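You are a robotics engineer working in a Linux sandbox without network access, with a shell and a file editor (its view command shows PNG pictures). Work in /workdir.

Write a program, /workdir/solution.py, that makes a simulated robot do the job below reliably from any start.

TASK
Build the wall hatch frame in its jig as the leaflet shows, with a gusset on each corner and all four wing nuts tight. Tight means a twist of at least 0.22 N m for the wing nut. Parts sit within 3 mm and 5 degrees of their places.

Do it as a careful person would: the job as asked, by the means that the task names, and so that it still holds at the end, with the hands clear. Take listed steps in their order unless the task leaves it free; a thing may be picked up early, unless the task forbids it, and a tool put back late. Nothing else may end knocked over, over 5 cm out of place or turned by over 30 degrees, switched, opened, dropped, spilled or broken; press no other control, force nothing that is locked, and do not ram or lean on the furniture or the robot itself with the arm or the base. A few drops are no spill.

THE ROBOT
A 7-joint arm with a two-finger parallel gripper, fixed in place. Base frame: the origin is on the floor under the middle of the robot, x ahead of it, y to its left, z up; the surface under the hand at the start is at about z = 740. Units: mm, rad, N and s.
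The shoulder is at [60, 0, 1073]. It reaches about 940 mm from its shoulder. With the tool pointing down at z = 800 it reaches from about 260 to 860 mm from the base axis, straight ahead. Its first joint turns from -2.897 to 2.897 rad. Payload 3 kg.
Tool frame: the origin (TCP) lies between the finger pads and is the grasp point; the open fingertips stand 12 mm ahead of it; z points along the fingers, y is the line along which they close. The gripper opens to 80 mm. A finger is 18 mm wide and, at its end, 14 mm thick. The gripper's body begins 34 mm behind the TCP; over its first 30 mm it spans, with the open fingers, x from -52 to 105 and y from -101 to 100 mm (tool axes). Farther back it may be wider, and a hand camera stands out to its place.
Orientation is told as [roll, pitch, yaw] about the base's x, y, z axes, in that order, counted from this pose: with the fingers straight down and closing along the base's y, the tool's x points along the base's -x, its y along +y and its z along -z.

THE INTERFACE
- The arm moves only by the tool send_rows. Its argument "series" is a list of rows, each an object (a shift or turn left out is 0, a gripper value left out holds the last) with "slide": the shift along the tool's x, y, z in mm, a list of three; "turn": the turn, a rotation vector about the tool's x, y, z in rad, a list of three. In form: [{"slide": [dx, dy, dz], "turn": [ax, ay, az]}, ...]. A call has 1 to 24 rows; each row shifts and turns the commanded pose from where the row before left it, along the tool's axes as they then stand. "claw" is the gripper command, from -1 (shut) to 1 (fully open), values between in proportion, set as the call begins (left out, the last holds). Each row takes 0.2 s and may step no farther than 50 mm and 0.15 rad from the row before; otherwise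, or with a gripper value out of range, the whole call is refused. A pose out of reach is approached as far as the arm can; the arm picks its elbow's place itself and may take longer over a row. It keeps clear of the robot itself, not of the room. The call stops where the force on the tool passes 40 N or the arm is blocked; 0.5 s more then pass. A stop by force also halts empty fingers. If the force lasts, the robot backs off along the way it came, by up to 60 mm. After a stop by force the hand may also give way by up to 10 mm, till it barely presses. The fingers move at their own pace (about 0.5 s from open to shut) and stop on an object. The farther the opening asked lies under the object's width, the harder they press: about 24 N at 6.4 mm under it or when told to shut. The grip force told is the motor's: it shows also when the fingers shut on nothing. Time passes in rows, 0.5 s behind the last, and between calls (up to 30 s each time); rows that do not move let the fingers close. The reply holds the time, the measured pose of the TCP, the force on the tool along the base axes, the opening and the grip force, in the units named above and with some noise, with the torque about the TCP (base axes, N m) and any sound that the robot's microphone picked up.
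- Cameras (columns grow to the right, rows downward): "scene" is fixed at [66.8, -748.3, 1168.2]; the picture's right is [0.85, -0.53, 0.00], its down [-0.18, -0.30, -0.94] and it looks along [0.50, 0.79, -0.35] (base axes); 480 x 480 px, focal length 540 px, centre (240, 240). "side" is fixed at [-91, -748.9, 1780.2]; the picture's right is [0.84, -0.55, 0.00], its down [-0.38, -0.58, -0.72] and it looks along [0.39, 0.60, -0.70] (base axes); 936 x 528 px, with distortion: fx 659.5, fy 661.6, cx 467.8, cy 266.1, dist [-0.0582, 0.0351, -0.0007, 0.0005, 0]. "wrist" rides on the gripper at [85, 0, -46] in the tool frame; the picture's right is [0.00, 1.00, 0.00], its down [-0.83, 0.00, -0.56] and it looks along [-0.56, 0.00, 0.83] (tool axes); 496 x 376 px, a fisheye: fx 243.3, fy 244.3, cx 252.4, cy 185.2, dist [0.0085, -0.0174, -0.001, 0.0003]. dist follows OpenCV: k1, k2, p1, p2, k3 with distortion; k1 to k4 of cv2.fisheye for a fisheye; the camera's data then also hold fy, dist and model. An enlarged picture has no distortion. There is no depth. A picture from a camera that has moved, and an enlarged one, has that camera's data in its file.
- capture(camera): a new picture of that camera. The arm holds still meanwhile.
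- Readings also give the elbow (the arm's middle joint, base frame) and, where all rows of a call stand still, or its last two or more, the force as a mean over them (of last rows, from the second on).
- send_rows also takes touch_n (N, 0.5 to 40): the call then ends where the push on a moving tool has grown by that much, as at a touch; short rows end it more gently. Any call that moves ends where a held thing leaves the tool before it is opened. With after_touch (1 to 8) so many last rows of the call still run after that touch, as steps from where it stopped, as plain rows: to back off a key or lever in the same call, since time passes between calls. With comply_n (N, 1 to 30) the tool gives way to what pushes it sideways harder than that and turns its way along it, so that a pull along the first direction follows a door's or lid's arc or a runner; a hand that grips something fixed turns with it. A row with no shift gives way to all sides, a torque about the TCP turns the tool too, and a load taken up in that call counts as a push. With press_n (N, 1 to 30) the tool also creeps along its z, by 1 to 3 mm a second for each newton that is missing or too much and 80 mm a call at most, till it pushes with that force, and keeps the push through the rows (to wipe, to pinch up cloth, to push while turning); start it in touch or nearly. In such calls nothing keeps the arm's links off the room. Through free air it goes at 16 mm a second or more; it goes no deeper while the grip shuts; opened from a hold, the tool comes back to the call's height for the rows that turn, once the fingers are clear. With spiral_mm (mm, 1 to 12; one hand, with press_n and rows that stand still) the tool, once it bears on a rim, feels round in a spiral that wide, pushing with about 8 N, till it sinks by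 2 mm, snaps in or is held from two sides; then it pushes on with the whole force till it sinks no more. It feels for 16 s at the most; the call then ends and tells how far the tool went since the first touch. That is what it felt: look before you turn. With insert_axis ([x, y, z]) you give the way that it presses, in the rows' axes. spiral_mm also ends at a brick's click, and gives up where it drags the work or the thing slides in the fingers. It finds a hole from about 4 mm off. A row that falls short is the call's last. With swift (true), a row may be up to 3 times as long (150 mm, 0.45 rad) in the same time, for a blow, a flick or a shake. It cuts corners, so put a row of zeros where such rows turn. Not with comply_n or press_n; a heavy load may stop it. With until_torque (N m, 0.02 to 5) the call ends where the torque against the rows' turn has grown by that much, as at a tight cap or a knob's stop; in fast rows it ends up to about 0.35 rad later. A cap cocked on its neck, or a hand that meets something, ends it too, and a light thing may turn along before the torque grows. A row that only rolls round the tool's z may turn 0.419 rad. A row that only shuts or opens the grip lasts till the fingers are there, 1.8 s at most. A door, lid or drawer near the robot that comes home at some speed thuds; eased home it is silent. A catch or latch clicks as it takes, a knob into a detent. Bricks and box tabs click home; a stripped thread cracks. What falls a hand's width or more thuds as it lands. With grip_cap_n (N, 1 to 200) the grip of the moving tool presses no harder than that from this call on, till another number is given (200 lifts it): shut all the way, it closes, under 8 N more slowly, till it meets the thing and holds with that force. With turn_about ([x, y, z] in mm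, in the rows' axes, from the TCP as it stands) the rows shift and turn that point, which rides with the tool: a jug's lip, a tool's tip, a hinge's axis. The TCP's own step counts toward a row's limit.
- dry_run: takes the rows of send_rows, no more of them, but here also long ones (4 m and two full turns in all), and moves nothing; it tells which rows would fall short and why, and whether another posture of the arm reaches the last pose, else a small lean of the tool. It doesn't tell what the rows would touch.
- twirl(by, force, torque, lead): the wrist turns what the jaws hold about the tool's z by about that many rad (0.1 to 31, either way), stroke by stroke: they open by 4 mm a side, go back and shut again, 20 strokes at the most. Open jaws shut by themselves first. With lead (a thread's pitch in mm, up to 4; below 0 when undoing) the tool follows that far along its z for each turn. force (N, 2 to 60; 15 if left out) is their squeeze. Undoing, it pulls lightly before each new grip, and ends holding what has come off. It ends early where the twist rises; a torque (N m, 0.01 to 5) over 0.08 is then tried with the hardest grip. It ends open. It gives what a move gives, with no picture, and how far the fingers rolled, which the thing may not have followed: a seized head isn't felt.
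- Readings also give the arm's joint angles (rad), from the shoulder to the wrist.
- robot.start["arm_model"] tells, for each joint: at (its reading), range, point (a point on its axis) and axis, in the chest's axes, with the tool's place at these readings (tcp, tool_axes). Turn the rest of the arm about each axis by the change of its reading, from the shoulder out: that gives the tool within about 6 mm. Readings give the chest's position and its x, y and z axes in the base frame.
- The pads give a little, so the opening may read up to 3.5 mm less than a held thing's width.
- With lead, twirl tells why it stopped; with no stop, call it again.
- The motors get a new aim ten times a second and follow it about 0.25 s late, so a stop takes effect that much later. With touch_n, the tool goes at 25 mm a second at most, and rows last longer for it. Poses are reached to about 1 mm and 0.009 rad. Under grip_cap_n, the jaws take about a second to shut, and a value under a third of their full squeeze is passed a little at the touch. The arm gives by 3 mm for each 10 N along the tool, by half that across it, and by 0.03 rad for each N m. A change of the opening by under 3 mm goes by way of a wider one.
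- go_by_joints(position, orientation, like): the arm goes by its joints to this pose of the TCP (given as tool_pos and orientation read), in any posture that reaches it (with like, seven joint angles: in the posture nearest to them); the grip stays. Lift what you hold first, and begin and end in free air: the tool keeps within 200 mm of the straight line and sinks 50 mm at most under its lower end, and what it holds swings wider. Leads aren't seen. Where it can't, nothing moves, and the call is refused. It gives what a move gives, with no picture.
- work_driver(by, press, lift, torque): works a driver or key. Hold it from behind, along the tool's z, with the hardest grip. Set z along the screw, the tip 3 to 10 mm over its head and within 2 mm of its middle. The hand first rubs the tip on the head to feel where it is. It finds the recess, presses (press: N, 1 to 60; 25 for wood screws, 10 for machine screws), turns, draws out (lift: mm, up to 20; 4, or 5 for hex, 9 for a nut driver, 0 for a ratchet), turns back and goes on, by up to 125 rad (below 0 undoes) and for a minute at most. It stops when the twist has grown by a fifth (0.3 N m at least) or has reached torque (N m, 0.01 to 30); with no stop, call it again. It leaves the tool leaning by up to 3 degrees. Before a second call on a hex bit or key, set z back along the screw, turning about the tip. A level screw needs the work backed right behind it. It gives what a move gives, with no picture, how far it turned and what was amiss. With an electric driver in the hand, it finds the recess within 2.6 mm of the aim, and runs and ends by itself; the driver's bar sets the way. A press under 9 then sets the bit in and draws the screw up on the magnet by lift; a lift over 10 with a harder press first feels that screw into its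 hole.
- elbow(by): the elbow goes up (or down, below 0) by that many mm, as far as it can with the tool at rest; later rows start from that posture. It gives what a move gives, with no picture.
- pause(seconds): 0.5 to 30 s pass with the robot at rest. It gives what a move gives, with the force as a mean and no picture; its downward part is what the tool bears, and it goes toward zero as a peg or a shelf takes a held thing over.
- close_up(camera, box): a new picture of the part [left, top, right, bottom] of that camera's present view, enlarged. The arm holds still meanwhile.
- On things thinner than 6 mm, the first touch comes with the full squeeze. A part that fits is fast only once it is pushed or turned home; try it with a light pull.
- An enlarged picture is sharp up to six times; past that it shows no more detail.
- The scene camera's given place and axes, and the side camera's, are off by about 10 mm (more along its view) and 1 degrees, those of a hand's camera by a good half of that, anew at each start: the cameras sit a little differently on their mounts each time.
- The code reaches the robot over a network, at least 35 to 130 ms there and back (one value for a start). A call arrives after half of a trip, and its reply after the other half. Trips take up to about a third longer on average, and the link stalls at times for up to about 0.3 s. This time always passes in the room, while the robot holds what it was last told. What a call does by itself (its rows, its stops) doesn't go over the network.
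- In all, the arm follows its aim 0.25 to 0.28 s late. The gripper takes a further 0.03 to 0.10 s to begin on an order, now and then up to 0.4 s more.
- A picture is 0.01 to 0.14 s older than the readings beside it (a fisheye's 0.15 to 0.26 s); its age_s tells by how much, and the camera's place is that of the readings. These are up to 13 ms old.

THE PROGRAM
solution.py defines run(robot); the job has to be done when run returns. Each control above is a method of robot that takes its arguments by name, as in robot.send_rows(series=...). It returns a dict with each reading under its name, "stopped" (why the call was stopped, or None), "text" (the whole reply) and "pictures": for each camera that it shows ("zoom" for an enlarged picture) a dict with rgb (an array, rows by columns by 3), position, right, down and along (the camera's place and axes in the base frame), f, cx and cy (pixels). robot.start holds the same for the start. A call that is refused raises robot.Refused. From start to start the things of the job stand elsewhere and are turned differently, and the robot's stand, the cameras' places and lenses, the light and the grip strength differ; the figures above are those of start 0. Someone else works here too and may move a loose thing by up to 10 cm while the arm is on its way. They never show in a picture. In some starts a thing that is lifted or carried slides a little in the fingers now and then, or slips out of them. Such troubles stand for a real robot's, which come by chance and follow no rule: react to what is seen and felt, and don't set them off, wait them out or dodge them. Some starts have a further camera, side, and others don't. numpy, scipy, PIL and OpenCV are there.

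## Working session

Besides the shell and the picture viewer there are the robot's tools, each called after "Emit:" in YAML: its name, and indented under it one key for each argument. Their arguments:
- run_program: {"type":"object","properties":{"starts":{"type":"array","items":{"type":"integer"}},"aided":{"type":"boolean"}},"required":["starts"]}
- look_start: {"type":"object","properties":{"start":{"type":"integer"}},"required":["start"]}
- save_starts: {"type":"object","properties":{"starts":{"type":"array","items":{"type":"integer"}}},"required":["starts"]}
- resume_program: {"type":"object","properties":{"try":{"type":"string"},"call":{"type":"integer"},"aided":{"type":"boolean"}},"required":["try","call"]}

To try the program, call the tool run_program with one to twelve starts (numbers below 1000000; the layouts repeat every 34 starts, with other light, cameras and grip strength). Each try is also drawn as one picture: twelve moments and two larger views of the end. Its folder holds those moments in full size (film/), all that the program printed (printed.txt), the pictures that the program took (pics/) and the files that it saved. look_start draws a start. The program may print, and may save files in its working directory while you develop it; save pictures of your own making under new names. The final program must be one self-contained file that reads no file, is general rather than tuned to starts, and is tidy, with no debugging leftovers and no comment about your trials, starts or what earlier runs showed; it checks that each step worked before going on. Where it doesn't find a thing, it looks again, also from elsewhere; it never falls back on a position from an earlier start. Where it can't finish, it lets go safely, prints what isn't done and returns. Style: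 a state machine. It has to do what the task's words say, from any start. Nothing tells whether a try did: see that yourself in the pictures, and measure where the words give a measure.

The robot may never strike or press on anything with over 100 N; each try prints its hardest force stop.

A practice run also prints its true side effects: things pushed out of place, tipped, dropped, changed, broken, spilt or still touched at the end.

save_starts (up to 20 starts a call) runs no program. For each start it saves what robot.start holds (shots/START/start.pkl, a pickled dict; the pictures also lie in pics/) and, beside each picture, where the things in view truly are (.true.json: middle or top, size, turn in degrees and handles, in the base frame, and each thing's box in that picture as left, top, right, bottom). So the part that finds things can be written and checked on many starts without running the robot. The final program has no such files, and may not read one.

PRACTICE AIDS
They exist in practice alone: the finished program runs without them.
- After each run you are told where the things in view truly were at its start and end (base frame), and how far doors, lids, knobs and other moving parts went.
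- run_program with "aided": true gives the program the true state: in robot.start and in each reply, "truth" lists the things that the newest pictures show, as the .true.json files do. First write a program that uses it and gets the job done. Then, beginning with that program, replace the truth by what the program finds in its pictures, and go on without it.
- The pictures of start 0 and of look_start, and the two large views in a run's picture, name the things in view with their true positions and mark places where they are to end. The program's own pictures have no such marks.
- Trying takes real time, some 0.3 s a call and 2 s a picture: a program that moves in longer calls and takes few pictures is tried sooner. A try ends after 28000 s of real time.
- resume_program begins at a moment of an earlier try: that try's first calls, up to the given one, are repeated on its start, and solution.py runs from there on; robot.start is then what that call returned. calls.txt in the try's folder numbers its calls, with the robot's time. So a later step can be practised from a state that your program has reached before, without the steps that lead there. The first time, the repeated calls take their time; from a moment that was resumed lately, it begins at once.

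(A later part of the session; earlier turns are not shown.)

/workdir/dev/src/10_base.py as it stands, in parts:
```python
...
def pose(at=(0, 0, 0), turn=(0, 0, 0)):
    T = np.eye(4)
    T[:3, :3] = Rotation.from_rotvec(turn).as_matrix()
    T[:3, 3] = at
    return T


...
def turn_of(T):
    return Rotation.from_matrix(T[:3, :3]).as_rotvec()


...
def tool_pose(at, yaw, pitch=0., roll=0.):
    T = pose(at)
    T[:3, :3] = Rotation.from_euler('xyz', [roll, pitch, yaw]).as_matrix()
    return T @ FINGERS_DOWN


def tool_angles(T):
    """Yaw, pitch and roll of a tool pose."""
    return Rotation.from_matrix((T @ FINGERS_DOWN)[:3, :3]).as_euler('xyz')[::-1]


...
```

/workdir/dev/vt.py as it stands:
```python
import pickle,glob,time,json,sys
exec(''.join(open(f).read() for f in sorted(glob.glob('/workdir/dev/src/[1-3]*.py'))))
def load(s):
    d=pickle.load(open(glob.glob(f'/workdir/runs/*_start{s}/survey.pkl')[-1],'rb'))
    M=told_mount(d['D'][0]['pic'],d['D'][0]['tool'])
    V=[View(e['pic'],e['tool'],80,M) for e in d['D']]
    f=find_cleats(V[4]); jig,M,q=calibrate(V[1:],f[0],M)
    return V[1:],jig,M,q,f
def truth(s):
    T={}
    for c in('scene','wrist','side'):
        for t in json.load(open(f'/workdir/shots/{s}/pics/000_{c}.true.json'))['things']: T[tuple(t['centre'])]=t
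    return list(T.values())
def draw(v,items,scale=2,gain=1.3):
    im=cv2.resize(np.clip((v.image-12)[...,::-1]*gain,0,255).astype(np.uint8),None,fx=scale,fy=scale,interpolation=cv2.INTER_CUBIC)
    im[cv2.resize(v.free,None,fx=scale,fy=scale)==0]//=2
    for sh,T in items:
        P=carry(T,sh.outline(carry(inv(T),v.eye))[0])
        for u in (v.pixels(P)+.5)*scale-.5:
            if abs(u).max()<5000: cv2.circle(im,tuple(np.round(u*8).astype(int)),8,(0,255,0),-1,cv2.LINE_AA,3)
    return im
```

Emit:
run_program:
  starts: [0,1,2]

```text
start 0: the program ran to its end; ended at 173 s after 101 calls; force stops 0; side effects: hf end1 is still touched; picture: runs/011_start0/film.png
truly, at the start (base frame, mm): notched rail middle [544.0, 304.0, 768.0], turned -4.0 degrees; drilled end stud middle [595.0, 405.0, 759.0], turned 0.0 degrees; grooved inner stud middle [584.0, -96.0, 759.0], turned 168.0 degrees; notched rail middle [608.0, 358.0, 768.0], turned 179.0 degrees; drilled end stud middle [681.0, 512.0, 759.0], turned 48.0 degrees; grooved inner stud middle [597.0, -167.0, 759.0], turned -3.0 degrees; short blocking piece middle [428.0, -152.0, 753.0], turned -35.0 degrees; short blocking piece middle [554.0, -302.0, 753.0], turned 1.0 degrees; short blocking piece middle [725.0, -229.0, 753.0], turned 90.0 degrees; short blocking piece middle [512.0, -234.0, 753.0], turned 55.0 degrees; short blocking piece middle [652.0, -224.0, 753.0], turned -11.0 degrees; corner gusset middle [431.0, 239.0, 746.0], turned 83.0 degrees; corner gusset middle [375.0, 424.0, 746.0], turned -21.0 degrees; corner gusset middle [419.0, 90.0, 746.0], turned -98.0 degrees; corner gusset middle [384.0, -7.0, 746.0], turned -92.0 degrees; wing nut middle [513.0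, 500.0, 749.0], turned 22.0 degrees
truly, at the end (base frame, mm): notched rail middle [670.0, 95.0, 781.0], turned 90.0 degrees; drilled end stud middle [580.0, 226.0, 771.0], turned 180.0 degrees; grooved inner stud middle [584.0, -96.0, 759.0], turned 168.0 degrees; notched rail middle [489.0, 95.0, 781.0], turned -90.0 degrees; drilled end stud middle [578.0, -35.0, 802.0], turned 0.0 degrees; grooved inner stud middle [597.0, -167.0, 759.0], turned -3.0 degrees; short blocking piece middle [428.0, -152.0, 753.0], turned -35.0 degrees; short blocking piece middle [554.0, -302.0, 753.0], turned 1.0 degrees; short blocking piece middle [725.0, -229.0, 753.0], turned 90.0 degrees; short blocking piece middle [512.0, -234.0, 753.0], turned 55.0 degrees; short blocking piece middle [652.0, -224.0, 753.0], turned -11.0 degrees; corner gusset middle [431.0, 239.0, 746.0], turned 83.0 degrees; corner gusset middle [375.0, 424.0, 746.0], turned -21.0 degrees; corner gusset middle [419.0, 90.0, 746.0], turned -98.0 degrees; corner gusset middle [384.0, -7.0, 746.0], turned -92.0 degrees; wing nut middle [513.0, 500.0, 749.0], turned 22.0 degrees
stuck not home
calls 101 real 186

start 1: the program ran to its end; ended at 111 s after 57 calls; force stops 0; side effects: hf rail0 is still touched; picture: runs/011_start1/film.png
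truly, at the start (base frame, mm): notched rail middle [230.0, 570.0, 768.0], turned 42.0 degrees; drilled end stud middle [182.0, 683.0, 759.0], turned 45.0 degrees; grooved inner stud middle [741.0, 434.0, 759.0], turned 53.0 degrees; notched rail middle [192.0, 604.0, 768.0], turned 49.0 degrees; drilled end stud middle [174.0, 760.0, 759.0], turned -142.0 degrees; grooved inner stud middle [554.0, 345.0, 759.0], turned 54.0 degrees; short blocking piece middle [500.0, 116.0, 753.0], turned -117.0 degrees; short blocking piece middle [335.0, 201.0, 753.0], turned 132.0 degrees; short blocking piece middle [614.0, 260.0, 753.0], turned -147.0 degrees; short blocking piece middle [445.0, 179.0, 753.0], turned -18.0 degrees; short blocking piece middle [682.0, 224.0, 753.0], turned -160.0 degrees; corner gusset middle [254.0, 357.0, 746.0], turned 33.0 degrees; corner gusset middle [69.0, 453.0, 746.0], turned -110.0 degrees; corner gusset middle [286.0, 280.0, 746.0], turned -41.0 degrees; corner gusset middle [158.0, 401.0, 746.0], turned 145.0 degrees; wing nut middle [16.0, 575.0, 749.0], turned 37.0 degrees
truly, at the end (base frame, mm): notched rail middle [443.0, 506.0, 787.0], turned 135.0 degrees; drilled end stud middle [182.0, 683.0, 759.0], turned 45.0 degrees; grooved inner stud middle [741.0, 434.0, 759.0], turned 53.0 degrees; notched rail middle [314.0, 378.0, 780.0], turned 135.0 degrees; drilled end stud middle [174.0, 760.0, 759.0], turned -142.0 degrees; grooved inner stud middle [554.0, 345.0, 759.0], turned 54.0 degrees; short blocking piece middle [500.0, 116.0, 753.0], turned -117.0 degrees; short blocking piece middle [335.0, 201.0, 753.0], turned 132.0 degrees; short blocking piece middle [614.0, 260.0, 753.0], turned -147.0 degrees; short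 blocking piece middle [445.0, 179.0, 753.0], turned -18.0 degrees; short blocking piece middle [682.0, 224.0, 753.0], turned -160.0 degrees; corner gusset middle [254.0, 357.0, 746.0], turned 33.0 degrees; corner gusset middle [69.0, 453.0, 746.0], turned -110.0 degrees; corner gusset middle [286.0, 280.0, 746.0], turned -41.0 degrees; corner gusset middle [158.0, 401.0, 746.0], turned 145.0 degrees; wing nut middle [16.0, 575.0, 749.0], turned 37.0 degrees
stuck not home
calls 57 real 131

start 2: the program ran to its end; ended at 84 s after 42 calls; force stops 0; side effects: hf rail0 is still touched; picture: runs/011_start2/film.png
truly, at the start (base frame, mm): notched rail middle [311.0, 608.0, 768.0], turned 47.0 degrees; drilled end stud middle [264.0, 714.0, 759.0], turned 43.0 degrees; grooved inner stud middle [590.0, 282.0, 759.0], turned 46.0 degrees; notched rail middle [275.0, 631.0, 768.0], turned 45.0 degrees; drilled end stud middle [244.0, 778.0, 759.0], turned 51.0 degrees; grooved inner stud middle [677.0, 306.0, 759.0], turned 45.0 degrees; short blocking piece middle [694.0, 176.0, 753.0], turned -123.0 degrees; short blocking piece middle [602.0, 125.0, 753.0], turned 10.0 degrees; short blocking piece middle [706.0, 420.0, 753.0], turned 47.0 degrees; short blocking piece middle [841.0, 402.0, 753.0], turned 59.0 degrees; short blocking piece middle [692.0, 263.0, 753.0], turned -136.0 degrees; corner gusset middle [256.0, 434.0, 746.0], turned -23.0 degrees; corner gusset middle [314.0, 364.0, 746.0], turned -51.0 degrees; corner gusset middle [370.0, 316.0, 746.0], turned -36.0 degrees; corner gusset middle [463.0, 263.0, 746.0], turned 35.0 degrees; wing nut middle [164.0, 619.0, 749.0], turned -112.0 degrees
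truly, at the end (base frame, mm): notched rail middle [549.0, 542.0, 784.0], turned 135.0 degrees; drilled end stud middle [264.0, 714.0, 759.0], turned 43.0 degrees; grooved inner stud middle [590.0, 282.0, 759.0], turned 46.0 degrees; notched rail middle [275.0, 631.0, 768.0], turned 45.0 degrees; drilled end stud middle [244.0, 778.0, 759.0], turned 51.0 degrees; grooved inner stud middle [677.0, 306.0, 759.0], turned 45.0 degrees; short blocking piece middle [694.0, 176.0, 753.0], turned -123.0 degrees; short blocking piece middle [602.0, 125.0, 753.0], turned 10.0 degrees; short blocking piece middle [706.0, 420.0, 753.0], turned 47.0 degrees; short blocking piece middle [841.0, 402.0, 753.0], turned 59.0 degrees; short blocking piece middle [692.0, 263.0, 753.0], turned -136.0 degrees; corner gusset middle [256.0, 434.0, 746.0], turned -23.0 degrees; corner gusset middle [314.0, 364.0, 746.0], turned -51.0 degrees; corner gusset middle [370.0, 316.0, 746.0], turned -36.0 degrees; corner gusset middle [463.0, 263.0, 746.0], turned 35.0 degrees; wing nut middle [164.0, 619.0, 749.0], turned -112.0 degrees
stuck not home
calls 42 real 101
```

```bash
cd /workdir; grep -v '^ *[0-9]* send_rows claw=1 ' runs/011_start0/log.txt | cut -c1-210 | tail -75
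```

```text
7: release @44 
  45 send_rows claw=-0.3 n=3 t88 [-0.1 90.3 29.0] o[0.000 0.007 1.567] F[0.2 1.1 -0.7] M[0.04 -0.03 0.02] w27.7 g0.1 q3 0.21  {'mean force': [0.17, 0.1, -0.04], "joints allow a turn about the tool's z of": [4.0
  46 send_rows n=5 t90 [-0.6 88.0 97.0] o[0.000 0.007 1.567] F[0.7 -0.3 0.0] M[0.02 -0.04 -0.02] w27.7 g0.0 q3 0.25  {'mean force': [-0.46, -0.21, 0.3], "joints allow a turn about the tool's z of": [4.014, -2.7
   fit rail view 47 share 0.86 moved [-0.01 0.52 0.00] [-0.000 -0.000 -0.003] at [0.01 89.98 0.00] 3.138
8: choose @47 
9: approach @47 rail [-262.7 27.5 -12.0] -> [0.0 -90.5 0.0] grip [0.0 0.0 30.0] [0.00 0.00 0.00] open 27 cost 1.0
  48 send_rows claw=-0.325 n=15 t94 [-263.2 28.7 89.0] o[0.000 -0.003 -0.019] F[1.2 0.1 0.5] M[-0.01 -0.02 0.01] w27.7 g0.0 q3 0.02  {'mean force': [0.05, -0.2, 0.09], "joints allow a turn about the tool's z of
   fit rail view 49 share 0.81 moved [-0.74 0.31 -0.00] [-0.000 -0.000 -0.001] at [-262.98 26.78 -12.00] 1.550
10: grasp @49 
  50 send_rows n=3 t95 [-262.3 26.6 81.0] o[0.000 -0.003 -0.017] F[0.1 -0.5 1.2] M[0.01 0.00 0.01] w27.7 g0.0 q3 0.02  {'mean force': [-0.21, 0.31, -0.02], "joints allow a turn about the tool's z of": [1.92, -4
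  51 send_rows touch_n=4 n=10 t98 [-262.1 27.1 17.4] o[0.003 0.002 -0.025] F[0.0 -0.3 0.2] M[0.02 -0.02 0.03] w27.7 g0.0 q3 0.02  {'mean force': [-0.03, 0.02, -0.08], "joints allow a turn about the tool's z of"
  52 send_rows n=3 t100 [-263.5 26.7 17.5] o[0.003 0.002 -0.025] F[0.2 -0.3 0.3] M[-0.03 0.01 0.00] w27.7 g0.1 q3 0.02  {'mean force': [0.04, 0.34, 0.05], "joints allow a turn about the tool's z of": [1.92, -4.
  53 send_rows claw=-1.0 n=3 t101 [-263.6 26.8 17.5] o[-0.005 0.005 -0.023] F[0.0 0.1 0.2] M[0.01 -0.10 -0.01] w19.1 g23.8 q3 0.02  {'mean force': [-0.26, 0.12, 0.3], "joints allow a turn about the tool's z of"
11: bring @53 
  54 send_rows n=22 t106 [0.8 -90.2 46.3] o[-0.004 0.000 1.573] F[0.0 0.5 -1.5] M[0.00 0.01 -0.01] w19.0 g23.5 q3 0.18  {'mean force': [-0.19, 0.35, -0.99], "joints allow a turn about the tool's z of": [4.189, 
   fit rail view 55 share 0.92 moved [0.65 -0.07 0.29] [0.001 -0.006 -0.000] at [0.15 -90.04 16.59] -3.139
12: insert @55 
  56 send_rows n=3 t107 [1.0 -90.5 44.0] o[-0.004 0.000 1.573] F[-0.1 0.0 -0.7] M[0.03 -0.01 0.00] w19.0 g24.2 q3 0.17  {'mean force': [-0.04, -0.35, -1.14], "joints allow a turn about the tool's z of": [4.189,
  57 send_rows n=3 t108 [0.0 -89.9 41.8] o[0.002 0.008 1.572] F[0.0 -0.2 -0.8] M[-0.03 0.01 0.04] w19.0 g24.1 q3 0.16  {'mean force': [0.09, 0.23, -1.04], "joints allow a turn about the tool's z of": [4.189, -3
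  58 send_rows n=3 t110 [0.0 -89.8 42.5] o[0.002 0.009 1.564] F[-0.7 0.6 -2.1] M[-0.04 0.03 -0.01] w19.0 g24.4 q3 0.16  {'mean force': [0.18, -0.19, -1.23], "joints allow a turn about the tool's z of": [4.189, 
  59 send_rows n=3 t111 [0.5 -90.5 43.1] o[-0.005 0.012 1.573] F[0.5 0.4 -0.7] M[0.01 0.01 0.00] w19.0 g23.9 q3 0.15  {'mean force': [0.06, 0.2, -1.13], "joints allow a turn about the tool's z of": [4.189, -3.1
  60 send_rows touch_n=5 n=8 t113 [1.1 -91.2 29.0] o[-0.003 0.007 1.571] F[-0.1 0.0 0.5] M[0.10 -0.02 0.07] w19.1 g23.5 q3 0.14 stopped in row 6: the force on the tool changed by as much as was asked; the comma
   fit rail view 61 share 0.87 moved [0.14 0.02 0.37] [-0.000 -0.004 0.000] at [0.52 -91.10 -0.35] -3.141
13: release @61 
  62 send_rows claw=-0.3 n=3 t114 [0.1 -90.7 29.2] o[-0.003 0.007 1.571] F[-0.1 -0.9 0.6] M[0.00 0.00 0.01] w27.7 g0.1 q3 0.14  {'mean force': [-0.13, 0.0, 0.13], "joints allow a turn about the tool's z of": [4
  63 send_rows n=5 t116 [0.3 -92.8 99.1] o[-0.003 0.007 1.571] F[0.2 -0.2 -0.3] M[-0.01 0.00 0.02] w27.7 g0.0 q3 0.25  {'mean force': [-0.19, 0.02, 0.23], "joints allow a turn about the tool's z of": [3.491, -2
   fit rail view 64 share 0.88 moved [-0.62 0.61 0.00] [0.000 -0.000 0.001] at [0.62 -91.11 0.00] -3.141
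14: choose @64 
15: approach @64 end stud [-309.5 14.8 -12.0] -> [-130.5 0.0 0.0] grip [-12.0 0.0 30.0] [0.00 0.00 0.00] open 35 cost 0.6
  65 send_rows claw=-0.125 n=15 t119 [-310.1 2.8 88.1] o[-0.002 0.002 0.005] F[0.0 -0.3 0.5] M[-0.01 -0.02 -0.02] w35.0 g0.1 q3 0.06  {'mean force': [0.3, 0.43, -0.26], "joints allow a turn about the tool's z o
   fit end stud view 66 share 0.89 moved [-0.53 0.16 -0.00] [0.000 0.000 0.001] at [-309.71 14.23 -12.00] 1.573
16: grasp @66 
  67 send_rows n=5 t121 [-308.6 3.1 61.7] o[0.005 -0.002 -0.004] F[-0.2 0.5 -0.5] M[-0.02 0.01 0.02] w35.0 g0.1 q3 0.06  {'mean force': [0.36, -0.05, 0.09], "joints allow a turn about the tool's z of": [1.92, -
  68 send_rows n=3 t122 [-310.3 2.8 60.8] o[-0.002 0.002 0.005] F[0.3 0.2 -0.1] M[0.02 0.00 0.04] w35.0 g0.1 q3 0.06  {'mean force': [-0.02, 0.21, 0.1], "joints allow a turn about the tool's z of": [1.92, -4.88
  69 send_rows touch_n=4 n=8 t125 [-309.2 1.0 18.4] o[-0.002 0.002 0.005] F[-0.2 -0.2 0.6] M[0.02 -0.02 -0.02] w35.0 g0.1 q3 0.05  {'mean force': [-0.09, 0.35, -0.14], "joints allow a turn about the tool's z of
  70 send_rows n=3 t126 [-308.9 2.2 17.1] o[0.000 -0.007 -0.002] F[0.6 -0.3 -0.2] M[0.00 -0.06 0.00] w35.0 g0.0 q3 0.05  {'mean force': [0.09, 0.22, -0.66], "joints allow a turn about the tool's z of": [1.92, -
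  71 send_rows n=3 t127 [-309.7 2.8 19.3] o[0.005 0.002 -0.002] F[-0.2 -0.2 -0.2] M[0.01 0.01 -0.01] w35.0 g0.0 q3 0.06  {'mean force': [-0.5, -0.33, -0.27], "joints allow a turn about the tool's z of": [1.92, 
  72 send_rows claw=-1.0 n=3 t129 [-309.6 2.8 19.2] o[0.005 0.002 -0.002] F[-0.1 0.7 -0.3] M[0.02 -0.01 -0.02] w18.6 g24.2 q3 0.06  {'mean force': [-0.07, -0.15, 0.06], "joints allow a turn about the tool's z o
17: bring @72 
  73 send_rows n=24 t134 [-150.3 10.6 95.8] o[0.004 0.005 2.798] F[-0.8 -0.2 -0.5] M[0.03 -0.01 0.01] w18.9 g24.3 q3 0.56  {"joints allow a turn about the tool's z of": [5.061, -1.92]}
  74 send_rows n=6 t136 [-129.7 11.7 73.7] o[0.001 0.000 3.140] F[-0.1 -0.9 -0.2] M[0.02 -0.02 0.02] w18.9 g23.8 q3 0.59  {'mean force': [0.17, -0.04, -0.87], "joints allow a turn about the tool's z of": [5.411
   fit end stud view 75 share 0.94 moved [-0.05 0.01 -0.93] [0.000 -0.008 0.001] at [-129.72 -0.23 42.77] -1.571
18: insert @75 
  76 send_rows n=3 t137 [-131.6 11.7 72.2] o[0.007 0.009 3.140] F[-0.1 0.5 -0.8] M[0.01 0.02 0.00] w18.9 g24.0 q3 0.58  {'mean force': [-0.1, 0.07, -0.51], "joints allow a turn about the tool's z of": [5.411, -
  77 send_rows n=3 t138 [-130.6 12.2 71.9] o[-0.005 0.005 3.140] F[0.0 0.3 -1.1] M[-0.02 -0.01 -0.02] w18.9 g23.6 q3 0.59  {'mean force': [-0.17, -0.4, -0.82], "joints allow a turn about the tool's z of": [5.41
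  78 send_rows n=3 t140 [-130.6 12.2 71.8] o[0.000 0.014 3.140] F[-0.5 0.6 -0.6] M[0.02 -0.02 0.01] w18.9 g24.5 q3 0.58  {'mean force': [-0.16, -0.22, -0.51], "joints allow a turn about the tool's z of": [5.411
  79 send_rows n=3 t141 [-130.5 11.1 72.7] o[-0.005 0.007 3.140] F[-0.7 -0.6 0.3] M[-0.06 -0.02 0.00] w18.9 g24.3 q3 0.59  {'mean force': [-0.18, 0.0, -0.29], "joints allow a turn about the tool's z of": [5.411
  80 send_rows touch_n=5 n=15 t144 [-130.6 12.7 31.2] o[-0.005 0.005 3.140] F[-0.5 0.5 0.9] M[-0.02 -0.02 0.00] w18.8 g24.0 q3 0.52 stopped in row 13: the force on the tool changed by as much as was asked; the 
   fit end stud view 81 share 0.80 moved [-1.45 -0.08 0.56] [0.001 -0.009 -0.000] at [-130.88 2.38 0.77] -1.571
19: release @81 
  82 send_rows claw=-0.3 n=3 t145 [-130.6 12.7 31.2] o[-0.005 0.005 3.140] F[-0.8 1.1 -0.4] M[-0.01 -0.02 -0.01] w28.1 g0.1 q3 0.52  {'mean force': [-0.1, -0.11, 0.07], "joints allow a turn about the tool's z o
  83 send_rows n=5 t147 [-129.9 13.9 101.9] o[0.002 0.005 3.140] F[0.3 -0.8 0.1] M[0.00 -0.02 -0.02] w28.1 g0.1 q3 0.64  {'mean force': [-0.06, 0.12, 0.0], "joints allow a turn about the tool's z of": [5.411, -
   fit end stud view 84 share 0.85 moved [-0.99 -0.23 0.00] [-0.000 -0.000 0.001] at [-130.73 0.99 0.00] -1.570
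20: choose @84 
21: approach @84 end stud [-416.8 100.4 -12.0] -> [130.5 0.0 0.0] grip [-56.0 0.0 37.9] [0.00 -0.25 0.00] open 35 cost 5.8
  85 send_rows claw=-0.125 n=22 t152 [-376.4 61.6 89.2] o[0.005 -0.251 0.845] F[-0.6 -0.1 -0.5] M[-0.01 0.00 0.03] w34.9 g0.1 q3 0.16  {'mean force': [0.12, -0.08, -0.2], "joints allow a turn about the tool's z
   fit end stud view 86 share 0.85 moved [-0.40 0.38 -0.00] [0.000 -0.000 0.001] at [-416.79 99.85 -12.00] 2.415
22: grasp @86 
  87 send_rows n=5 t154 [-374.4 62.8 68.9] o[-0.005 -0.253 0.848] F[0.5 0.5 0.1] M[0.03 0.02 0.00] w34.9 g0.2 q3 0.15  {'mean force': [0.08, -0.02, -0.03], "joints allow a turn about the tool's z of": [2.618, -
  88 send_rows touch_n=4 n=8 t156 [-374.9 61.4 25.2] o[0.002 -0.250 0.841] F[0.4 -0.1 0.2] M[0.00 0.02 0.00] w34.9 g0.0 q3 0.14  {'mean force': [0.08, -0.21, 0.13], "joints allow a turn about the tool's z of": 
  89 send_rows n=3 t158 [-375.6 61.8 24.2] o[0.002 -0.250 0.841] F[-0.1 0.0 -0.9] M[0.02 0.01 0.00] w34.9 g0.1 q3 0.14  {'mean force': [0.14, 0.1, 0.3], "joints allow a turn about the tool's z of": [2.618, -4.0
  90 send_rows n=3 t159 [-374.9 63.8 26.9] o[0.002 -0.250 0.841] F[0.3 0.2 -0.5] M[-0.01 0.03 -0.03] w34.9 g0.0 q3 0.14  {'mean force': [0.01, 0.05, -0.05], "joints allow a turn about the tool's z of": [2.618, 
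  91 send_rows n=3 t160 [-375.0 62.9 26.8] o[-0.007 -0.251 0.852] F[-0.6 -0.2 0.4] M[0.02 0.00 0.02] w34.9 g0.1 q3 0.13  {'mean force': [0.02, 0.22, -0.17], "joints allow a turn about the tool's z of": [2.618, 
  92 send_rows n=3 t161 [-374.0 62.4 25.6] o[0.002 -0.250 0.842] F[-0.2 -0.9 -0.1] M[0.00 0.01 0.01] w34.9 g0.1 q3 0.14  {'mean force': [-0.13, -0.05, 0.02], "joints allow a turn about the tool's z of": [2.618,
  93 send_rows claw=-1.0 n=3 t162 [-374.0 62.5 25.6] o[0.002 -0.250 0.842] F[-0.1 -0.5 0.3] M[0.03 -0.03 -0.06] w18.5 g23.9 q3 0.14  {'mean force': [0.29, 0.07, 0.09], "joints allow a turn about the tool's z of
23: bring @93 
  94 send_rows n=20 t167 [132.3 -56.0 81.2] o[-0.002 -0.243 0.004] F[0.3 0.3 -0.5] M[-0.01 0.05 0.02] w18.5 g23.9 q3 0.03  {'mean force': [0.12, -0.22, -0.59], "joints allow a turn about the tool's z of": [2.96
   fit end stud view 95 share 0.75 moved [2.90 -0.14 0.89] [-0.001 -0.000 0.002] at [132.27 2.66 43.83] 1.577
24: insert @95 
  96 send_rows n=3 t168 [129.3 -59.3 78.0] o[0.000 -0.255 -0.007] F[0.6 -0.6 -1.2] M[-0.02 0.01 0.00] w18.5 g24.2 q3 0.05  {'mean force': [0.26, -0.21, -0.52], "joints allow a turn about the tool's z of": [2.96
  97 send_rows n=3 t170 [129.1 -58.1 78.6] o[0.005 -0.246 -0.007] F[0.3 -0.4 -0.6] M[0.00 0.05 0.00] w18.5 g23.8 q3 0.06  {'mean force': [0.3, -0.05, -0.89], "joints allow a turn about the tool's z of": [2.967,
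  98 send_rows n=3 t171 [130.1 -58.6 78.2] o[0.000 -0.253 0.002] F[0.5 0.1 -1.3] M[-0.01 -0.02 0.01] w18.5 g24.2 q3 0.06  {'mean force': [0.17, -0.46, -0.58], "joints allow a turn about the tool's z of": [2.967
  99 send_rows n=3 t172 [130.0 -58.5 78.0] o[0.000 -0.253 -0.007] F[-0.5 0.8 -0.9] M[0.00 0.04 0.04] w18.5 g23.5 q3 0.05  {'mean force': [-0.24, 0.07, -0.48], "joints allow a turn about the tool's z of": [2.967
  100 send_rows touch_n=5 n=15 t173 [129.7 -59.6 71.9] o[0.000 -0.251 -0.007] F[-0.1 -0.9 -1.3] M[0.00 0.01 0.00] w18.5 g24.3 q3 0.06 stopped in row 4: the force on the tool changed by as much as was asked; the
   fit end stud view 101 share 0.67 moved [-0.34 -0.08 -0.80] [0.001 0.008 -0.002] at [130.30 -0.99 34.20] 1.565
```

```bash
cd /workdir/dev; cat > b1.py <<'E'
from vt import *
np.set_printoptions(suppress=True,linewidth=200)
C=pickle.load(open('../runs/011_start0/dev.pkl','rb'))['calls']
prev=None
for n,name,kw,r in C:
    if name!='send_rows': continue
    T=tool_pose(r['tool_pos'],*r['orientation'][::-1])
    if prev is not None and 49<n<100:
        A=prev.copy()
        for w in kw['series']: A=A@pose(w['slide'],w['turn'])
        print(n,len(kw['series']),r['tool_pos'],r['orientation'],'asked',(A-prev)[:3,3].round(1),'miss',(T-A)[:3,3].round(1),(tool_angles(T)-tool_angles(A))[::-1].round(3),'S' if r['stopped'] else '')
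    prev=T
print([r['stopped'] for n,_,_,r in C if r.get('stopped')][:1]); print(C[60][3]['text'] if 'text' in C[60][3] else '')
print(C[59][3]['text'])
E
python3 b1.py
```

```text
50 3 [606.8, 357.4, 833.0] [0.0, -0.003, -0.017] asked [-1.9 -0.3 -9. ] miss [-0.2 -0.6  1. ] [-0.    -0.003  0.004] 
51 10 [607.3, 357.2, 769.4] [0.003, 0.002, -0.025] asked [  0.2   0.6 -63. ] miss [ 0.3 -0.8 -0.6] [ 0.003  0.002 -0.004] 
52 3 [606.9, 358.6, 769.5] [0.003, 0.002, -0.025] asked [-0.3  0.8  0.6] miss [-0.1  0.6 -0.5] [ 0.003  0.002 -0.004] 
53 3 [607.0, 358.7, 769.5] [-0.005, 0.005, -0.023] asked [0. 0. 0.] miss [0.1 0.1 0. ] [-0.008  0.003  0.002] 
54 22 [489.9, 94.3, 798.3] [-0.004, 0.0, 1.573] asked [-117.4 -263.6   28.5] miss [ 0.3 -0.8  0.3] [-0.004  0.     0.003] 
56 3 [489.6, 94.1, 796.0] [-0.004, 0.0, 1.573] asked [-0.4  0.3 -3.6] miss [ 0.1 -0.5  1.3] [-0.003 -0.006  0.002] 
57 3 [490.2, 95.1, 793.8] [0.002, 0.008, 1.572] asked [-0.1  0.5 -1.3] miss [ 0.7  0.5 -0.9] [0.003 0.002 0.001] 
58 3 [490.3, 95.1, 794.5] [0.002, 0.009, 1.564] asked [-0.7 -0.5  0.9] miss [ 0.8  0.5 -0.2] [ 0.003  0.003 -0.007] 
59 3 [489.6, 94.6, 795.1] [-0.005, 0.012, 1.573] asked [-0.8 -0.5  0.2] miss [ 0.1 -0.   0.4] [-0.004  0.006  0.002] 
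60 8 [488.9, 94.0, 781.0] [-0.003, 0.007, 1.571] asked [  0.   -0.  -16.4] miss [-0.7 -0.6  2.3] [ 0.002 -0.005 -0.002] S
62 3 [489.4, 95.0, 781.2] [-0.003, 0.007, 1.571] asked [0. 0. 0.] miss [0.5 1.  0.2] [0. 0. 0.] 
63 5 [487.3, 94.8, 851.1] [-0.003, 0.007, 1.571] asked [-0. -0. 70.] miss [-2.1 -0.2 -0.1] [0. 0. 0.] 
65 15 [583.1, 405.2, 840.1] [-0.002, 0.002, 0.005] asked [ 95.7 309.8 -11.1] miss [0.1 0.6 0.1] [-0.002  0.002  0.004] 
67 5 [583.3, 403.7, 813.7] [0.005, -0.002, -0.004] asked [ -0.6  -0.5 -27.1] miss [ 0.8 -1.   0.7] [ 0.005 -0.002 -0.005] 
68 3 [583.1, 405.4, 812.8] [-0.002, 0.002, 0.005] asked [-0.8  1.  -0.7] miss [ 0.6  0.7 -0.2] [-0.002  0.002  0.004] 
69 8 [581.2, 404.3, 770.4] [-0.002, 0.002, 0.005] asked [ -0.6  -0.7 -42.8] miss [-1.3 -0.4  0.4] [-0.002  0.002  0.004] 
70 3 [582.4, 404.0, 769.1] [0.0, -0.007, -0.002] asked [ 1.3  0.4 -0.4] miss [-0.1 -0.7 -0.9] [-0.    -0.007 -0.003] 
71 3 [583.0, 404.8, 771.3] [0.005, 0.002, -0.002] asked [0.1 0.7 0.9] miss [0.5 0.1 1.3] [ 0.005  0.002 -0.003] 
72 3 [583.0, 404.7, 771.2] [0.005, 0.002, -0.002] asked [0. 0. 0.] miss [ 0.  -0.1 -0.1] [0. 0. 0.] 
73 24 [590.8, 245.4, 847.8] [0.004, 0.005, 2.798] asked [   8.2 -159.7   76.8] miss [-0.4  0.4 -0.2] [ 0.003  0.005 -0.002] 
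74 6 [591.9, 224.8, 825.7] [0.001, 0.0, 3.14] asked [  1.  -19.6 -21.9] miss [ 0.1 -1.  -0.2] [-0.004 -0.003  0.   ] 
76 3 [591.9, 226.7, 824.2] [0.007, 0.009, 3.14] asked [-0.   0.7 -1.7] miss [0.  1.2 0.2] [0.007 0.001 0.   ] 
77 3 [592.4, 225.7, 823.9] [-0.005, 0.005, 3.14] asked [-0.  -1.2 -0.2] miss [ 0.5  0.2 -0.1] [-0.005 -0.003  0.   ] 
78 3 [592.4, 225.7, 823.8] [0.0, 0.014, 3.14] asked [-0.5 -0.2  0.1] miss [ 0.5  0.2 -0.2] [0.    0.006 0.   ] 
79 3 [591.3, 225.6, 824.7] [-0.005, 0.007, 3.14] asked [-0.5 -0.2  0.2] miss [-0.6  0.1  0.7] [-0.005 -0.001  0.   ] 
80 15 [592.9, 225.7, 783.2] [-0.005, 0.005, 3.14] asked [  0.   -0.  -44.7] miss [1.6 0.1 3.2] [ 0.    -0.002  0.   ] S
82 3 [592.9, 225.7, 783.2] [-0.005, 0.005, 3.14] asked [0. 0. 0.] miss [0. 0. 0.] [0. 0. 0.] 
83 5 [594.1, 225.0, 853.9] [0.002, 0.005, 3.14] asked [ 0. -0. 70.] miss [ 1.2 -0.7  0.7] [ 0.007  0.    -0.   ] 
85 22 [641.9, 471.4, 841.2] [0.005, -0.251, 0.845] asked [ 49.3 245.1 -13.9] miss [-1.5  1.3  1.2] [ 0.005 -0.001  0.002] 
87 5 [643.1, 469.4, 820.9] [-0.005, -0.253, 0.848] asked [  1.   -1.4 -20.3] miss [ 0.2 -0.6  0. ] [-0.005 -0.003  0.004] 
88 8 [641.7, 469.9, 777.2] [0.002, -0.25, 0.841] asked [ -0.2   0.6 -43. ] miss [-1.2 -0.1 -0.7] [ 0.002  0.    -0.003] 
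89 3 [642.1, 470.6, 776.2] [0.002, -0.25, 0.841] asked [1.2 0.1 0.7] miss [-0.8  0.6 -1.7] [ 0.002  0.    -0.003] 
90 3 [644.1, 469.9, 778.9] [0.002, -0.25, 0.841] asked [ 0.8 -0.6  1.7] miss [ 1.2 -0.1  1. ] [ 0.002  0.    -0.003] 
91 3 [643.2, 470.0, 778.8] [-0.007, -0.251, 0.852] asked [-1.2  0.1 -1. ] miss [0.3 0.  0.9] [-0.007 -0.001  0.008] 
92 3 [642.7, 469.0, 777.6] [0.002, -0.25, 0.842] asked [-0.3 -0.  -0.9] miss [-0.2 -1.  -0.3] [ 0.002  0.    -0.002] 
93 3 [642.8, 469.0, 777.6] [0.002, -0.25, 0.842] asked [0. 0. 0.] miss [0.1 0.  0. ] [0. 0. 0.] 
94 20 [524.1, -37.2, 833.2] [-0.002, -0.243, 0.004] asked [-118.7 -504.4   56.3] miss [ 0.  -1.8 -0.7] [-0.002  0.007  0.004] 
96 3 [520.8, -34.2, 830.0] [0.0, -0.255, -0.007] asked [-2.9  2.  -3.2] miss [-0.4  1.   0. ] [-0.001 -0.005 -0.004] 
97 3 [522.0, -34.0, 830.6] [0.005, -0.246, -0.007] asked [ 0.4 -1.  -0. ] miss [0.8 1.2 0.6] [ 0.004  0.004 -0.004] 
98 3 [521.5, -35.0, 830.2] [0.0, -0.253, 0.002] asked [-0.8 -1.2 -0.6] miss [0.3 0.2 0.2] [-0.001 -0.003  0.005] 
99 3 [521.6, -34.9, 830.0] [0.0, -0.253, -0.007] asked [-0.3 -0.2 -0.2] miss [0.4 0.3 0. ] [-0.001 -0.003 -0.004] 
["stopped in row 8: the force on the tool changed by as much as was asked; the commanded pose now lies on the row's line, as far along as the tool got"]
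0.85 times; it has an f, cx and cy of its own
time: 112.6
tool_pos: [488.9, 94.0, 781.0]
orientation: [-0.003, 0.007, 1.571]
contact_force: [-0.1, 0.0, 0.5]
wrist_torque: [0.1, -0.02, 0.07]
width: 19.1
finger_force: 23.5
joint angles: [0.035, 0.346, 0.138, 2.567, -0.236, 0.236, -1.176]
elbow: [247.1, 20.9, 1342.5]
joints allow a turn about the tool's z of: [4.189, -3.142]
chest position: [-0.0, 0.1, 1073.0]
chest axes: [[1.0, 0.0, 0.0], [0.0, 1.0, 0.0], [0.0, 0.0, 1.0]]
stopped in row 6: the force on the tool changed by as much as was asked; the commanded pose now lies on the row's line, as far along as the tool got
```

```bash
cd /workdir/dev; cat > b2.py <<'E'
from vt import *
np.set_printoptions(suppress=True,linewidth=200)
C=pickle.load(open('../runs/011_start0/dev.pkl','rb'))['calls']
A=None
for n,name,kw,r in C:
    if name!='send_rows': continue
    T=tool_pose(r['tool_pos'],*r['orientation'][::-1])
    if A is not None:
        for w in kw['series']: A=A@pose(w['slide'],w['turn'])
        if 60<n<100 or 27<n<44: print(n,len(kw['series']),'cmd',A[:3,3].round(2),r['tool_pos'],'e',(T-A)[:3,3].round(1),(tool_angles(T)-tool_angles(A))[::-1].round(3),'rv/.0087',(turn_of(T)/.008727).round(1),'S' if r['stopped'] else '')
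    if A is None or r['stopped']: A=T
E
python3 b2.py; sed -n 1,200p t4.py | tail -25; cut -c1-150 ../runs/008_start0/printed.txt | head -40
```

```text
29 12 cmd [540.99 305.35 840.53] [542.6, 306.6, 839.2] e [ 1.6  1.2 -1.3] [-0.    -0.006 -0.005] rv/.0087 [ 11.7 359.6   0.3] 
31 3 cmd [542.04 302.76 833.32] [543.8, 302.5, 831.4] e [ 1.8 -0.3 -1.9] [-0.005 -0.004  0.001] rv/.0087 [ -10.1 -359.6    0.9] 
32 3 cmd [541.92 304.25 833.93] [544.2, 303.2, 832.9] e [ 2.3 -1.  -1. ] [-0.003 -0.006 -0.003] rv/.0087 [ 11.7 359.6   0.3] 
33 10 cmd [541.02 305.27 771.04] [542.7, 303.9, 771.5] e [ 1.7 -1.4  0.5] [-0.001 -0.008 -0.006] rv/.0087 [ 11.7 359.6   0.3] 
34 3 cmd [541.99 305.38 769.53] [543.2, 303.5, 770.3] e [ 1.2 -1.9  0.8] [-0.001 -0.003 -0.002] rv/.0087 [ -10.2 -359.3   -0. ] 
35 3 cmd [542.47 305.87 769.23] [543.8, 304.5, 769.0] e [ 1.3 -1.4 -0.2] [-0.001  0.002  0.003] rv/.0087 [ -10.2 -359.3   -0. ] 
36 3 cmd [542.47 305.87 769.23] [543.8, 304.5, 769.0] e [ 1.3 -1.4 -0.2] [-0.001  0.004  0.001] rv/.0087 [ -10.6 -359.    -0. ] 
37 22 cmd [669.01  96.26 798.47] [670.4, 96.0, 799.2] e [ 1.4 -0.3  0.7] [-0.001  0.003 -0.001] rv/.0087 [-254.1  254.6   -0.9] 
39 3 cmd [669.16  94.93 793.53] [670.7, 93.8, 794.2] e [ 1.5 -1.1  0.7] [-0.001  0.003 -0.005] rv/.0087 [ 253.5 -254.5    1.1] 
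40 3 cmd [669.    95.77 793.59] [669.8, 94.0, 795.1] e [ 0.8 -1.8  1.5] [-0.001  0.003  0.001] rv/.0087 [ 254.7 -253.4    1.1] 
41 3 cmd [669.75  96.42 792.76] [670.7, 93.6, 793.6] e [ 1.  -2.8  0.8] [-0.001  0.003 -0.003] rv/.0087 [ 253.5 -254.5    1.1] 
42 3 cmd [669.59  97.46 793.42] [670.4, 95.0, 794.3] e [ 0.8 -2.5  0.9] [-0.001  0.003 -0.007] rv/.0087 [ 253.5 -254.5    1.1] 
43 8 cmd [669.57  97.5  777.39] [670.4, 95.0, 781.0] e [ 0.8 -2.5  3.6] [-0.001  0.001 -0.007] rv/.0087 [ 253.7 -254.6    0.9] S
62 3 cmd [488.9  94.  781. ] [489.4, 95.0, 781.2] e [0.5 1.  0.2] [0. 0. 0.] rv/.0087 [ 254.3 -254.3    1.3] 
63 5 cmd [488.9  94.  851. ] [487.3, 94.8, 851.1] e [-1.6  0.8  0.1] [0. 0. 0.] rv/.0087 [ 254.3 -254.3    1.3] 
65 15 cmd [584.61 403.8  839.9 ] [583.1, 405.2, 840.1] e [-1.5  1.4  0.2] [-0.002  0.002  0.004] rv/.0087 [   0.9 -359.8    0.4] 
67 5 cmd [584.05 403.4  812.8 ] [583.3, 403.7, 813.7] e [-0.7  0.3  0.9] [ 0.003 -0.    -0.001] rv/.0087 [  0.7 359.8   0.9] 
68 3 cmd [583.22 404.45 812.09] [583.1, 405.4, 812.8] e [-0.1  1.   0.7] [0.001 0.002 0.002] rv/.0087 [   0.9 -359.8    0.4] 
69 8 cmd [582.69 403.75 769.29] [581.2, 404.3, 770.4] e [-1.5  0.5  1.1] [-0.001  0.004  0.006] rv/.0087 [   0.9 -359.8    0.4] 
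70 3 cmd [583.97 404.19 768.9 ] [582.4, 404.0, 769.1] e [-1.6 -0.2  0.2] [-0.001 -0.003  0.002] rv/.0087 [  0.4 359.2  -0. ] 
71 3 cmd [584.05 404.94 769.8 ] [583.0, 404.8, 771.3] e [-1.1 -0.1  1.5] [ 0.004 -0.001 -0.001] rv/.0087 [  -0.4 -359.8   -0.9] 
72 3 cmd [584.05 404.94 769.8 ] [583.0, 404.7, 771.2] e [-1.1 -0.2  1.4] [ 0.004 -0.001 -0.001] rv/.0087 [  -0.4 -359.8   -0.9] 
73 24 cmd [592.54 245.59 847.25] [590.8, 245.4, 847.8] e [-1.7 -0.2  0.5] [-0.001  0.004 -0.003] rv/.0087 [354.1 -61.4   0.8] 
74 6 cmd [593.54 226.03 825.3 ] [591.9, 224.8, 825.7] e [-1.6 -1.2  0.4] [-0.003  0.001  6.281] rv/.0087 [359.9  -0.3  -0. ] 
76 3 cmd [593.52 226.77 823.62] [591.9, 226.7, 824.2] e [-1.6 -0.1  0.6] [0.004 0.002 6.281] rv/.0087 [359.2  -0.3   1.6] 
77 3 cmd [593.51 225.6  823.44] [592.4, 225.7, 823.9] e [-1.1  0.1  0.5] [-0.    -0.001  6.281] rv/.0087 [-359.4    0.3   -0.9] 
78 3 cmd [592.99 225.44 823.57] [592.4, 225.7, 823.8] e [-0.6  0.3  0.2] [0.    0.005 6.281] rv/.0087 [360.   -0.3   2.5] 
79 3 cmd [592.47 225.28 823.8 ] [591.3, 225.6, 824.7] e [-1.2  0.3  0.9] [-0.004  0.004 -0.002] rv/.0087 [-359.4    0.3   -1.3] 
80 15 cmd [592.28 225.09 779.13] [592.9, 225.7, 783.2] e [0.6 0.6 4.1] [-0.004  0.002 -0.002] rv/.0087 [-359.4    0.3   -0.9] S
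82 3 cmd [592.9 225.7 783.2] [592.9, 225.7, 783.2] e [0. 0. 0.] [0. 0. 0.] rv/.0087 [-359.4    0.3   -0.9] 
83 5 cmd [592.9 225.7 853.2] [594.1, 225.0, 853.9] e [ 1.2 -0.7  0.7] [ 0.007  0.    -0.   ] rv/.0087 [359.8  -0.3   0.9] 
85 22 cmd [642.23 470.85 841.02] [641.9, 471.4, 841.2] e [-0.3  0.6  0.2] [0.    0.004 0.003] rv/.0087 [-136.9  304.1   18. ] 
87 5 cmd [643.32 469.47 820.67] [643.1, 469.4, 820.9] e [-0.2 -0.1  0.2] [-0.005  0.001  0.007] rv/.0087 [-136.9  303.5   16.7] 
88 8 cmd [643.05 470.21 777.62] [641.7, 469.9, 777.2] e [-1.3 -0.3 -0.4] [-0.003  0.001  0.004] rv/.0087 [-136.2  304.4   17.4] 
89 3 cmd [644.28 470.27 778.28] [642.1, 470.6, 776.2] e [-2.2  0.3 -2.1] [-0.001  0.001  0.001] rv/.0087 [-136.2  304.4   17.4] 
90 3 cmd [645.12 469.64 779.93] [644.1, 469.9, 778.9] e [-1.   0.3 -1. ] [ 0.001  0.001 -0.002] rv/.0087 [-136.2  304.4   17.4] 
91 3 cmd [643.95 469.7  778.88] [643.2, 470.0, 778.8] e [-0.8  0.3 -0.1] [-0.006  0.     0.006] rv/.0087 [-137.5  303.4   16.3] 
92 3 cmd [643.68 469.67 777.94] [642.7, 469.0, 777.6] e [-1.  -0.7 -0.3] [-0.004  0.     0.004] rv/.0087 [-136.3  304.4   17.4] 
93 3 cmd [643.68 469.67 777.94] [642.8, 469.0, 777.6] e [-0.9 -0.7 -0.3] [-0.004  0.     0.004] rv/.0087 [-136.3  304.4   17.4] 
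94 20 cmd [523.38 -34.48 833.19] [524.1, -37.2, 833.2] e [ 0.7 -2.7  0. ] [-0.005  0.004  0.008] rv/.0087 [ -0.6 332.1  -0.3] 
96 3 cmd [520.49 -32.41 829.96] [520.8, -34.2, 830.0] e [ 0.3 -1.8  0. ] [-0.005 -0.001  0.004] rv/.0087 [  1.2 330.8  -0.1] 
97 3 cmd [520.87 -33.38 829.91] [522.0, -34.0, 830.6] e [ 1.1 -0.6  0.7] [-0.001  0.003  0.   ] rv/.0087 [  1.1 331.8   0.7] 
98 3 cmd [520.06 -34.55 829.28] [521.5, -35.0, 830.2] e [ 1.4 -0.5  0.9] [-0.002  0.     0.005] rv/.0087 [ -0.3 331.    0. ] 
99 3 cmd [519.74 -34.72 829.04] [521.6, -34.9, 830.0] e [ 1.9 -0.2  1. ] [-0.003 -0.003  0.001] rv/.0087 [  1.2 331.   -0.1] 
    Z={'slide':[0,0,0]}
    def go(p,R,**kw):
        p=np.array(p,float)
        rows=a.rows(a.p,a.R,p,R,35,0.12)+[Z,Z]
        for i in range(0,len(rows),24): a.take(robot.send_rows(series=rows[i:i+24],**kw))
        a.show()
    def shot(tag,box,cam='wrist'):
        z=a.zoom(box,cam); data.append(dict(tag=tag,pic=z,p=a.p.copy(),R=a.R.copy(),q=a.last['joint angles']))
    sc=robot.start['pictures']['scene']
    P=np.array([430,-150,1130.]); d=P-sc['position']; az=np.arctan2(d[1],d[0])
    for yaw,cl in ((az,-0.4),(az-np.pi/2,-0.4)):
        go(P,down(yaw),claw=cl)
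        u=project(sc,P+[0,0,60])[0]
        shot('hand',[u[0]-105,max(0,u[1]-105),u[0]+105,max(0,u[1]-105)+210],'scene')
    B=[252-160,185-170,252+160,185+100]
    for p,yaw in (([480,-300,980],0),([520,-230,960],-1.2),([620,-100,980],0.5),([620,250,980],-0.3),([450,350,980],1.2),([560,330,980],2.0)):
        go(p,down(yaw),claw=1); shot('env',B)
    go([580,95,900],down(0),claw=-1)
    go([580,95,775],down(0))
    for i in range(2):
        r=a.take(robot.send_rows(series=[{'slide':[0,0,1.]}]*20,touch_n=3)); a.show('touch'); print(r['text'])
        a.take(robot.pause(seconds=1)); a.show()
        a.take(robot.send_rows(series=[{'slide':[0,0,-8.]}])); a.show()
    r=robot.dry_run(series=[{'slide':[0,0,-50]},{'slide':[-100,-200,0]},{'slide':[-200,-200,0]},{'slide':[300,0,0],'turn':[0,0,3]}]); print(r)
    pickle.dump(data,open('geo1.pkl','wb'))
 t 2.8 p [430.6, -148.7, 1129.7] o [0.0, -0.002, 1.028] F [0.1, -0.3, 0.1] T [-0.03, -0.01, -0.03] w 24.1 0.0 q [0.108, -0.548, -0.419, 2.409, -0.223,
 t 6.6 p [429.2, -150.4, 1131.0] o [-0.002, 0.0, -0.55] F [0.2, -0.3, 0.5] T [0.01, 0.01, -0.02] w 24.1 0.2 q [-0.208, -0.504, -0.154, 2.412, -0.08, 1
 t 9.1 p [479.3, -299.9, 980.9] o [-0.002, 0.0, 0.004] F [0.1, -0.2, -0.4] T [0.02, 0.01, -0.01] w 79.8 0.0 q [-0.204, 0.023, -0.417, 2.295, 0.012, 0.
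 t 12.4 p [523.1, -230.9, 958.4] o [-0.002, -0.002, -1.197] F [-0.6, 0.2, -0.5] T [0.03, 0.02, 0.02] w 79.8 0.1 q [-0.101, 0.068, -0.361, 2.307, 0.031
 t 16.4 p [618.9, -102.1, 981.3] o [0.005, 0.0, 0.496] F [0.4, 0.3, -0.5] T [-0.01, 0.0, -0.02] w 79.8 0.1 q [-0.044, 0.166, -0.141, 2.1, 0.035, 0.881
 t 19.7 p [621.7, 251.6, 980.2] o [0.0, -0.002, -0.302] F [-0.4, 1.3, 0.1] T [-0.02, -0.02, 0.01] w 79.8 0.0 q [0.377, 0.295, 0.047, 1.92, -0.019, 0.9
 t 23.4 p [450.2, 350.3, 979.8] o [-0.002, -0.004, 1.203] F [0.3, 0.0, 0.6] T [-0.01, 0.01, -0.01] w 79.8 0.1 q [0.436, 0.047, 0.297, 2.267, -0.019, 0
 t 25.8 p [560.0, 329.3, 979.4] o [0.003, 0.002, 1.998] F [-0.5, 0.0, -0.4] T [0.05, -0.05, 0.02] w 79.8 0.0 q [0.318, 0.26, 0.279, 1.984, -0.091, 0.9
 t 30.3 p [578.5, 92.3, 900.1] o [0.005, 0.005, 0.003] F [0.1, -0.3, 0.0] T [-0.03, 0.03, -0.04] w 0.0 19.0 q [0.225, 0.202, -0.051, 2.3, 0.026, 0.644
 t 32.0 p [577.4, 96.8, 772.8] o [-0.005, 0.0, -0.005] F [0.1, -0.3, 0.6] T [-0.02, -0.01, 0.01] w 0.0 18.7 q [0.274, 0.506, -0.077, 2.272, 0.093, 0.3
touch t 34.9 p [580.6, 97.3, 764.5] o [-0.004, 0.0, -0.005] F [0.2, 0.6, 0.0] T [0.01, 0.0, 0.01] w 0.0 18.6 q [0.271, 0.534, -0.073, 2.255, 0.094, 0.
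time: 34.9
tool_pos: [580.6, 97.3, 764.5]
orientation: [-0.004, 0.0, -0.005]
contact_force: [0.2, 0.6, 0.0]
wrist_torque: [0.01, 0.0, 0.01]
width: 0.0
finger_force: 18.6
joint angles: [0.271, 0.534, -0.073, 2.255, 0.094, 0.354, 0.124]
elbow: [283.9, 56.9, 1300.2]
joints allow a turn about the tool's z of: [2.618, -4.538]
chest position: [-0.0, 0.1, 1073.0]
chest axes: [[1.0, 0.0, 0.0], [0.0, 1.0, 0.0], [0.0, 0.0, 1.0]]
stopped in row 11: the force on the tool changed by as much as was asked; the commanded pose now lies on the row's line, as far along as the tool got
 t 36.5 p [580.7, 97.3, 764.5] o [-0.005, 0.0, -0.005] F [-0.4, 0.2, 0.8] T [0.0, 0.01, -0.01] w 0.0 18.8 q [0.271, 0.534, -0.073, 2.255, 0.094, 0.354
 t 37.3 p [580.9, 97.4, 772.3] o [-0.005, -0.002, -0.005] F [-0.6, 0.5, -0.1] T [0.02, 0.01, -0.02] w 0.0 18.9 q [0.274, 0.515, -0.077, 2.26, 0.091, 0
touch t 40.0 p [580.3, 96.7, 764.3] o [-0.004, 0.0, -0.003] F [-0.3, -0.1, 0.6] T [-0.01, -0.01, 0.03] w 0.0 19.0 q [0.269, 0.534, -0.072, 2.257, 0.09
time: 40.0
tool_pos: [580.3, 96.7, 764.3]
orientation: [-0.004, 0.0, -0.003]
contact_force: [-0.3, -0.1, 0.6]
wrist_torque: [-0.01, -0.01, 0.03]
width: 0.0
finger_force: 19.0
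joint angles: [0.269, 0.534, -0.072, 2.257, 0.094, 0.354, 0.124]
elbow: [283.3, 54.0, 1301.9]
joints allow a turn about the tool's z of: [2.618, -4.538]
chest position: [-0.0, 0.1, 1073.0]
chest axes: [[1.0, 0.0, 0.0], [0.0, 1.0, 0.0], [0.0, 0.0, 1.0]]
stopped in row 11: the force on the tool changed by as much as was asked; the commanded pose now lies on the row's line, as far along as the tool got
```

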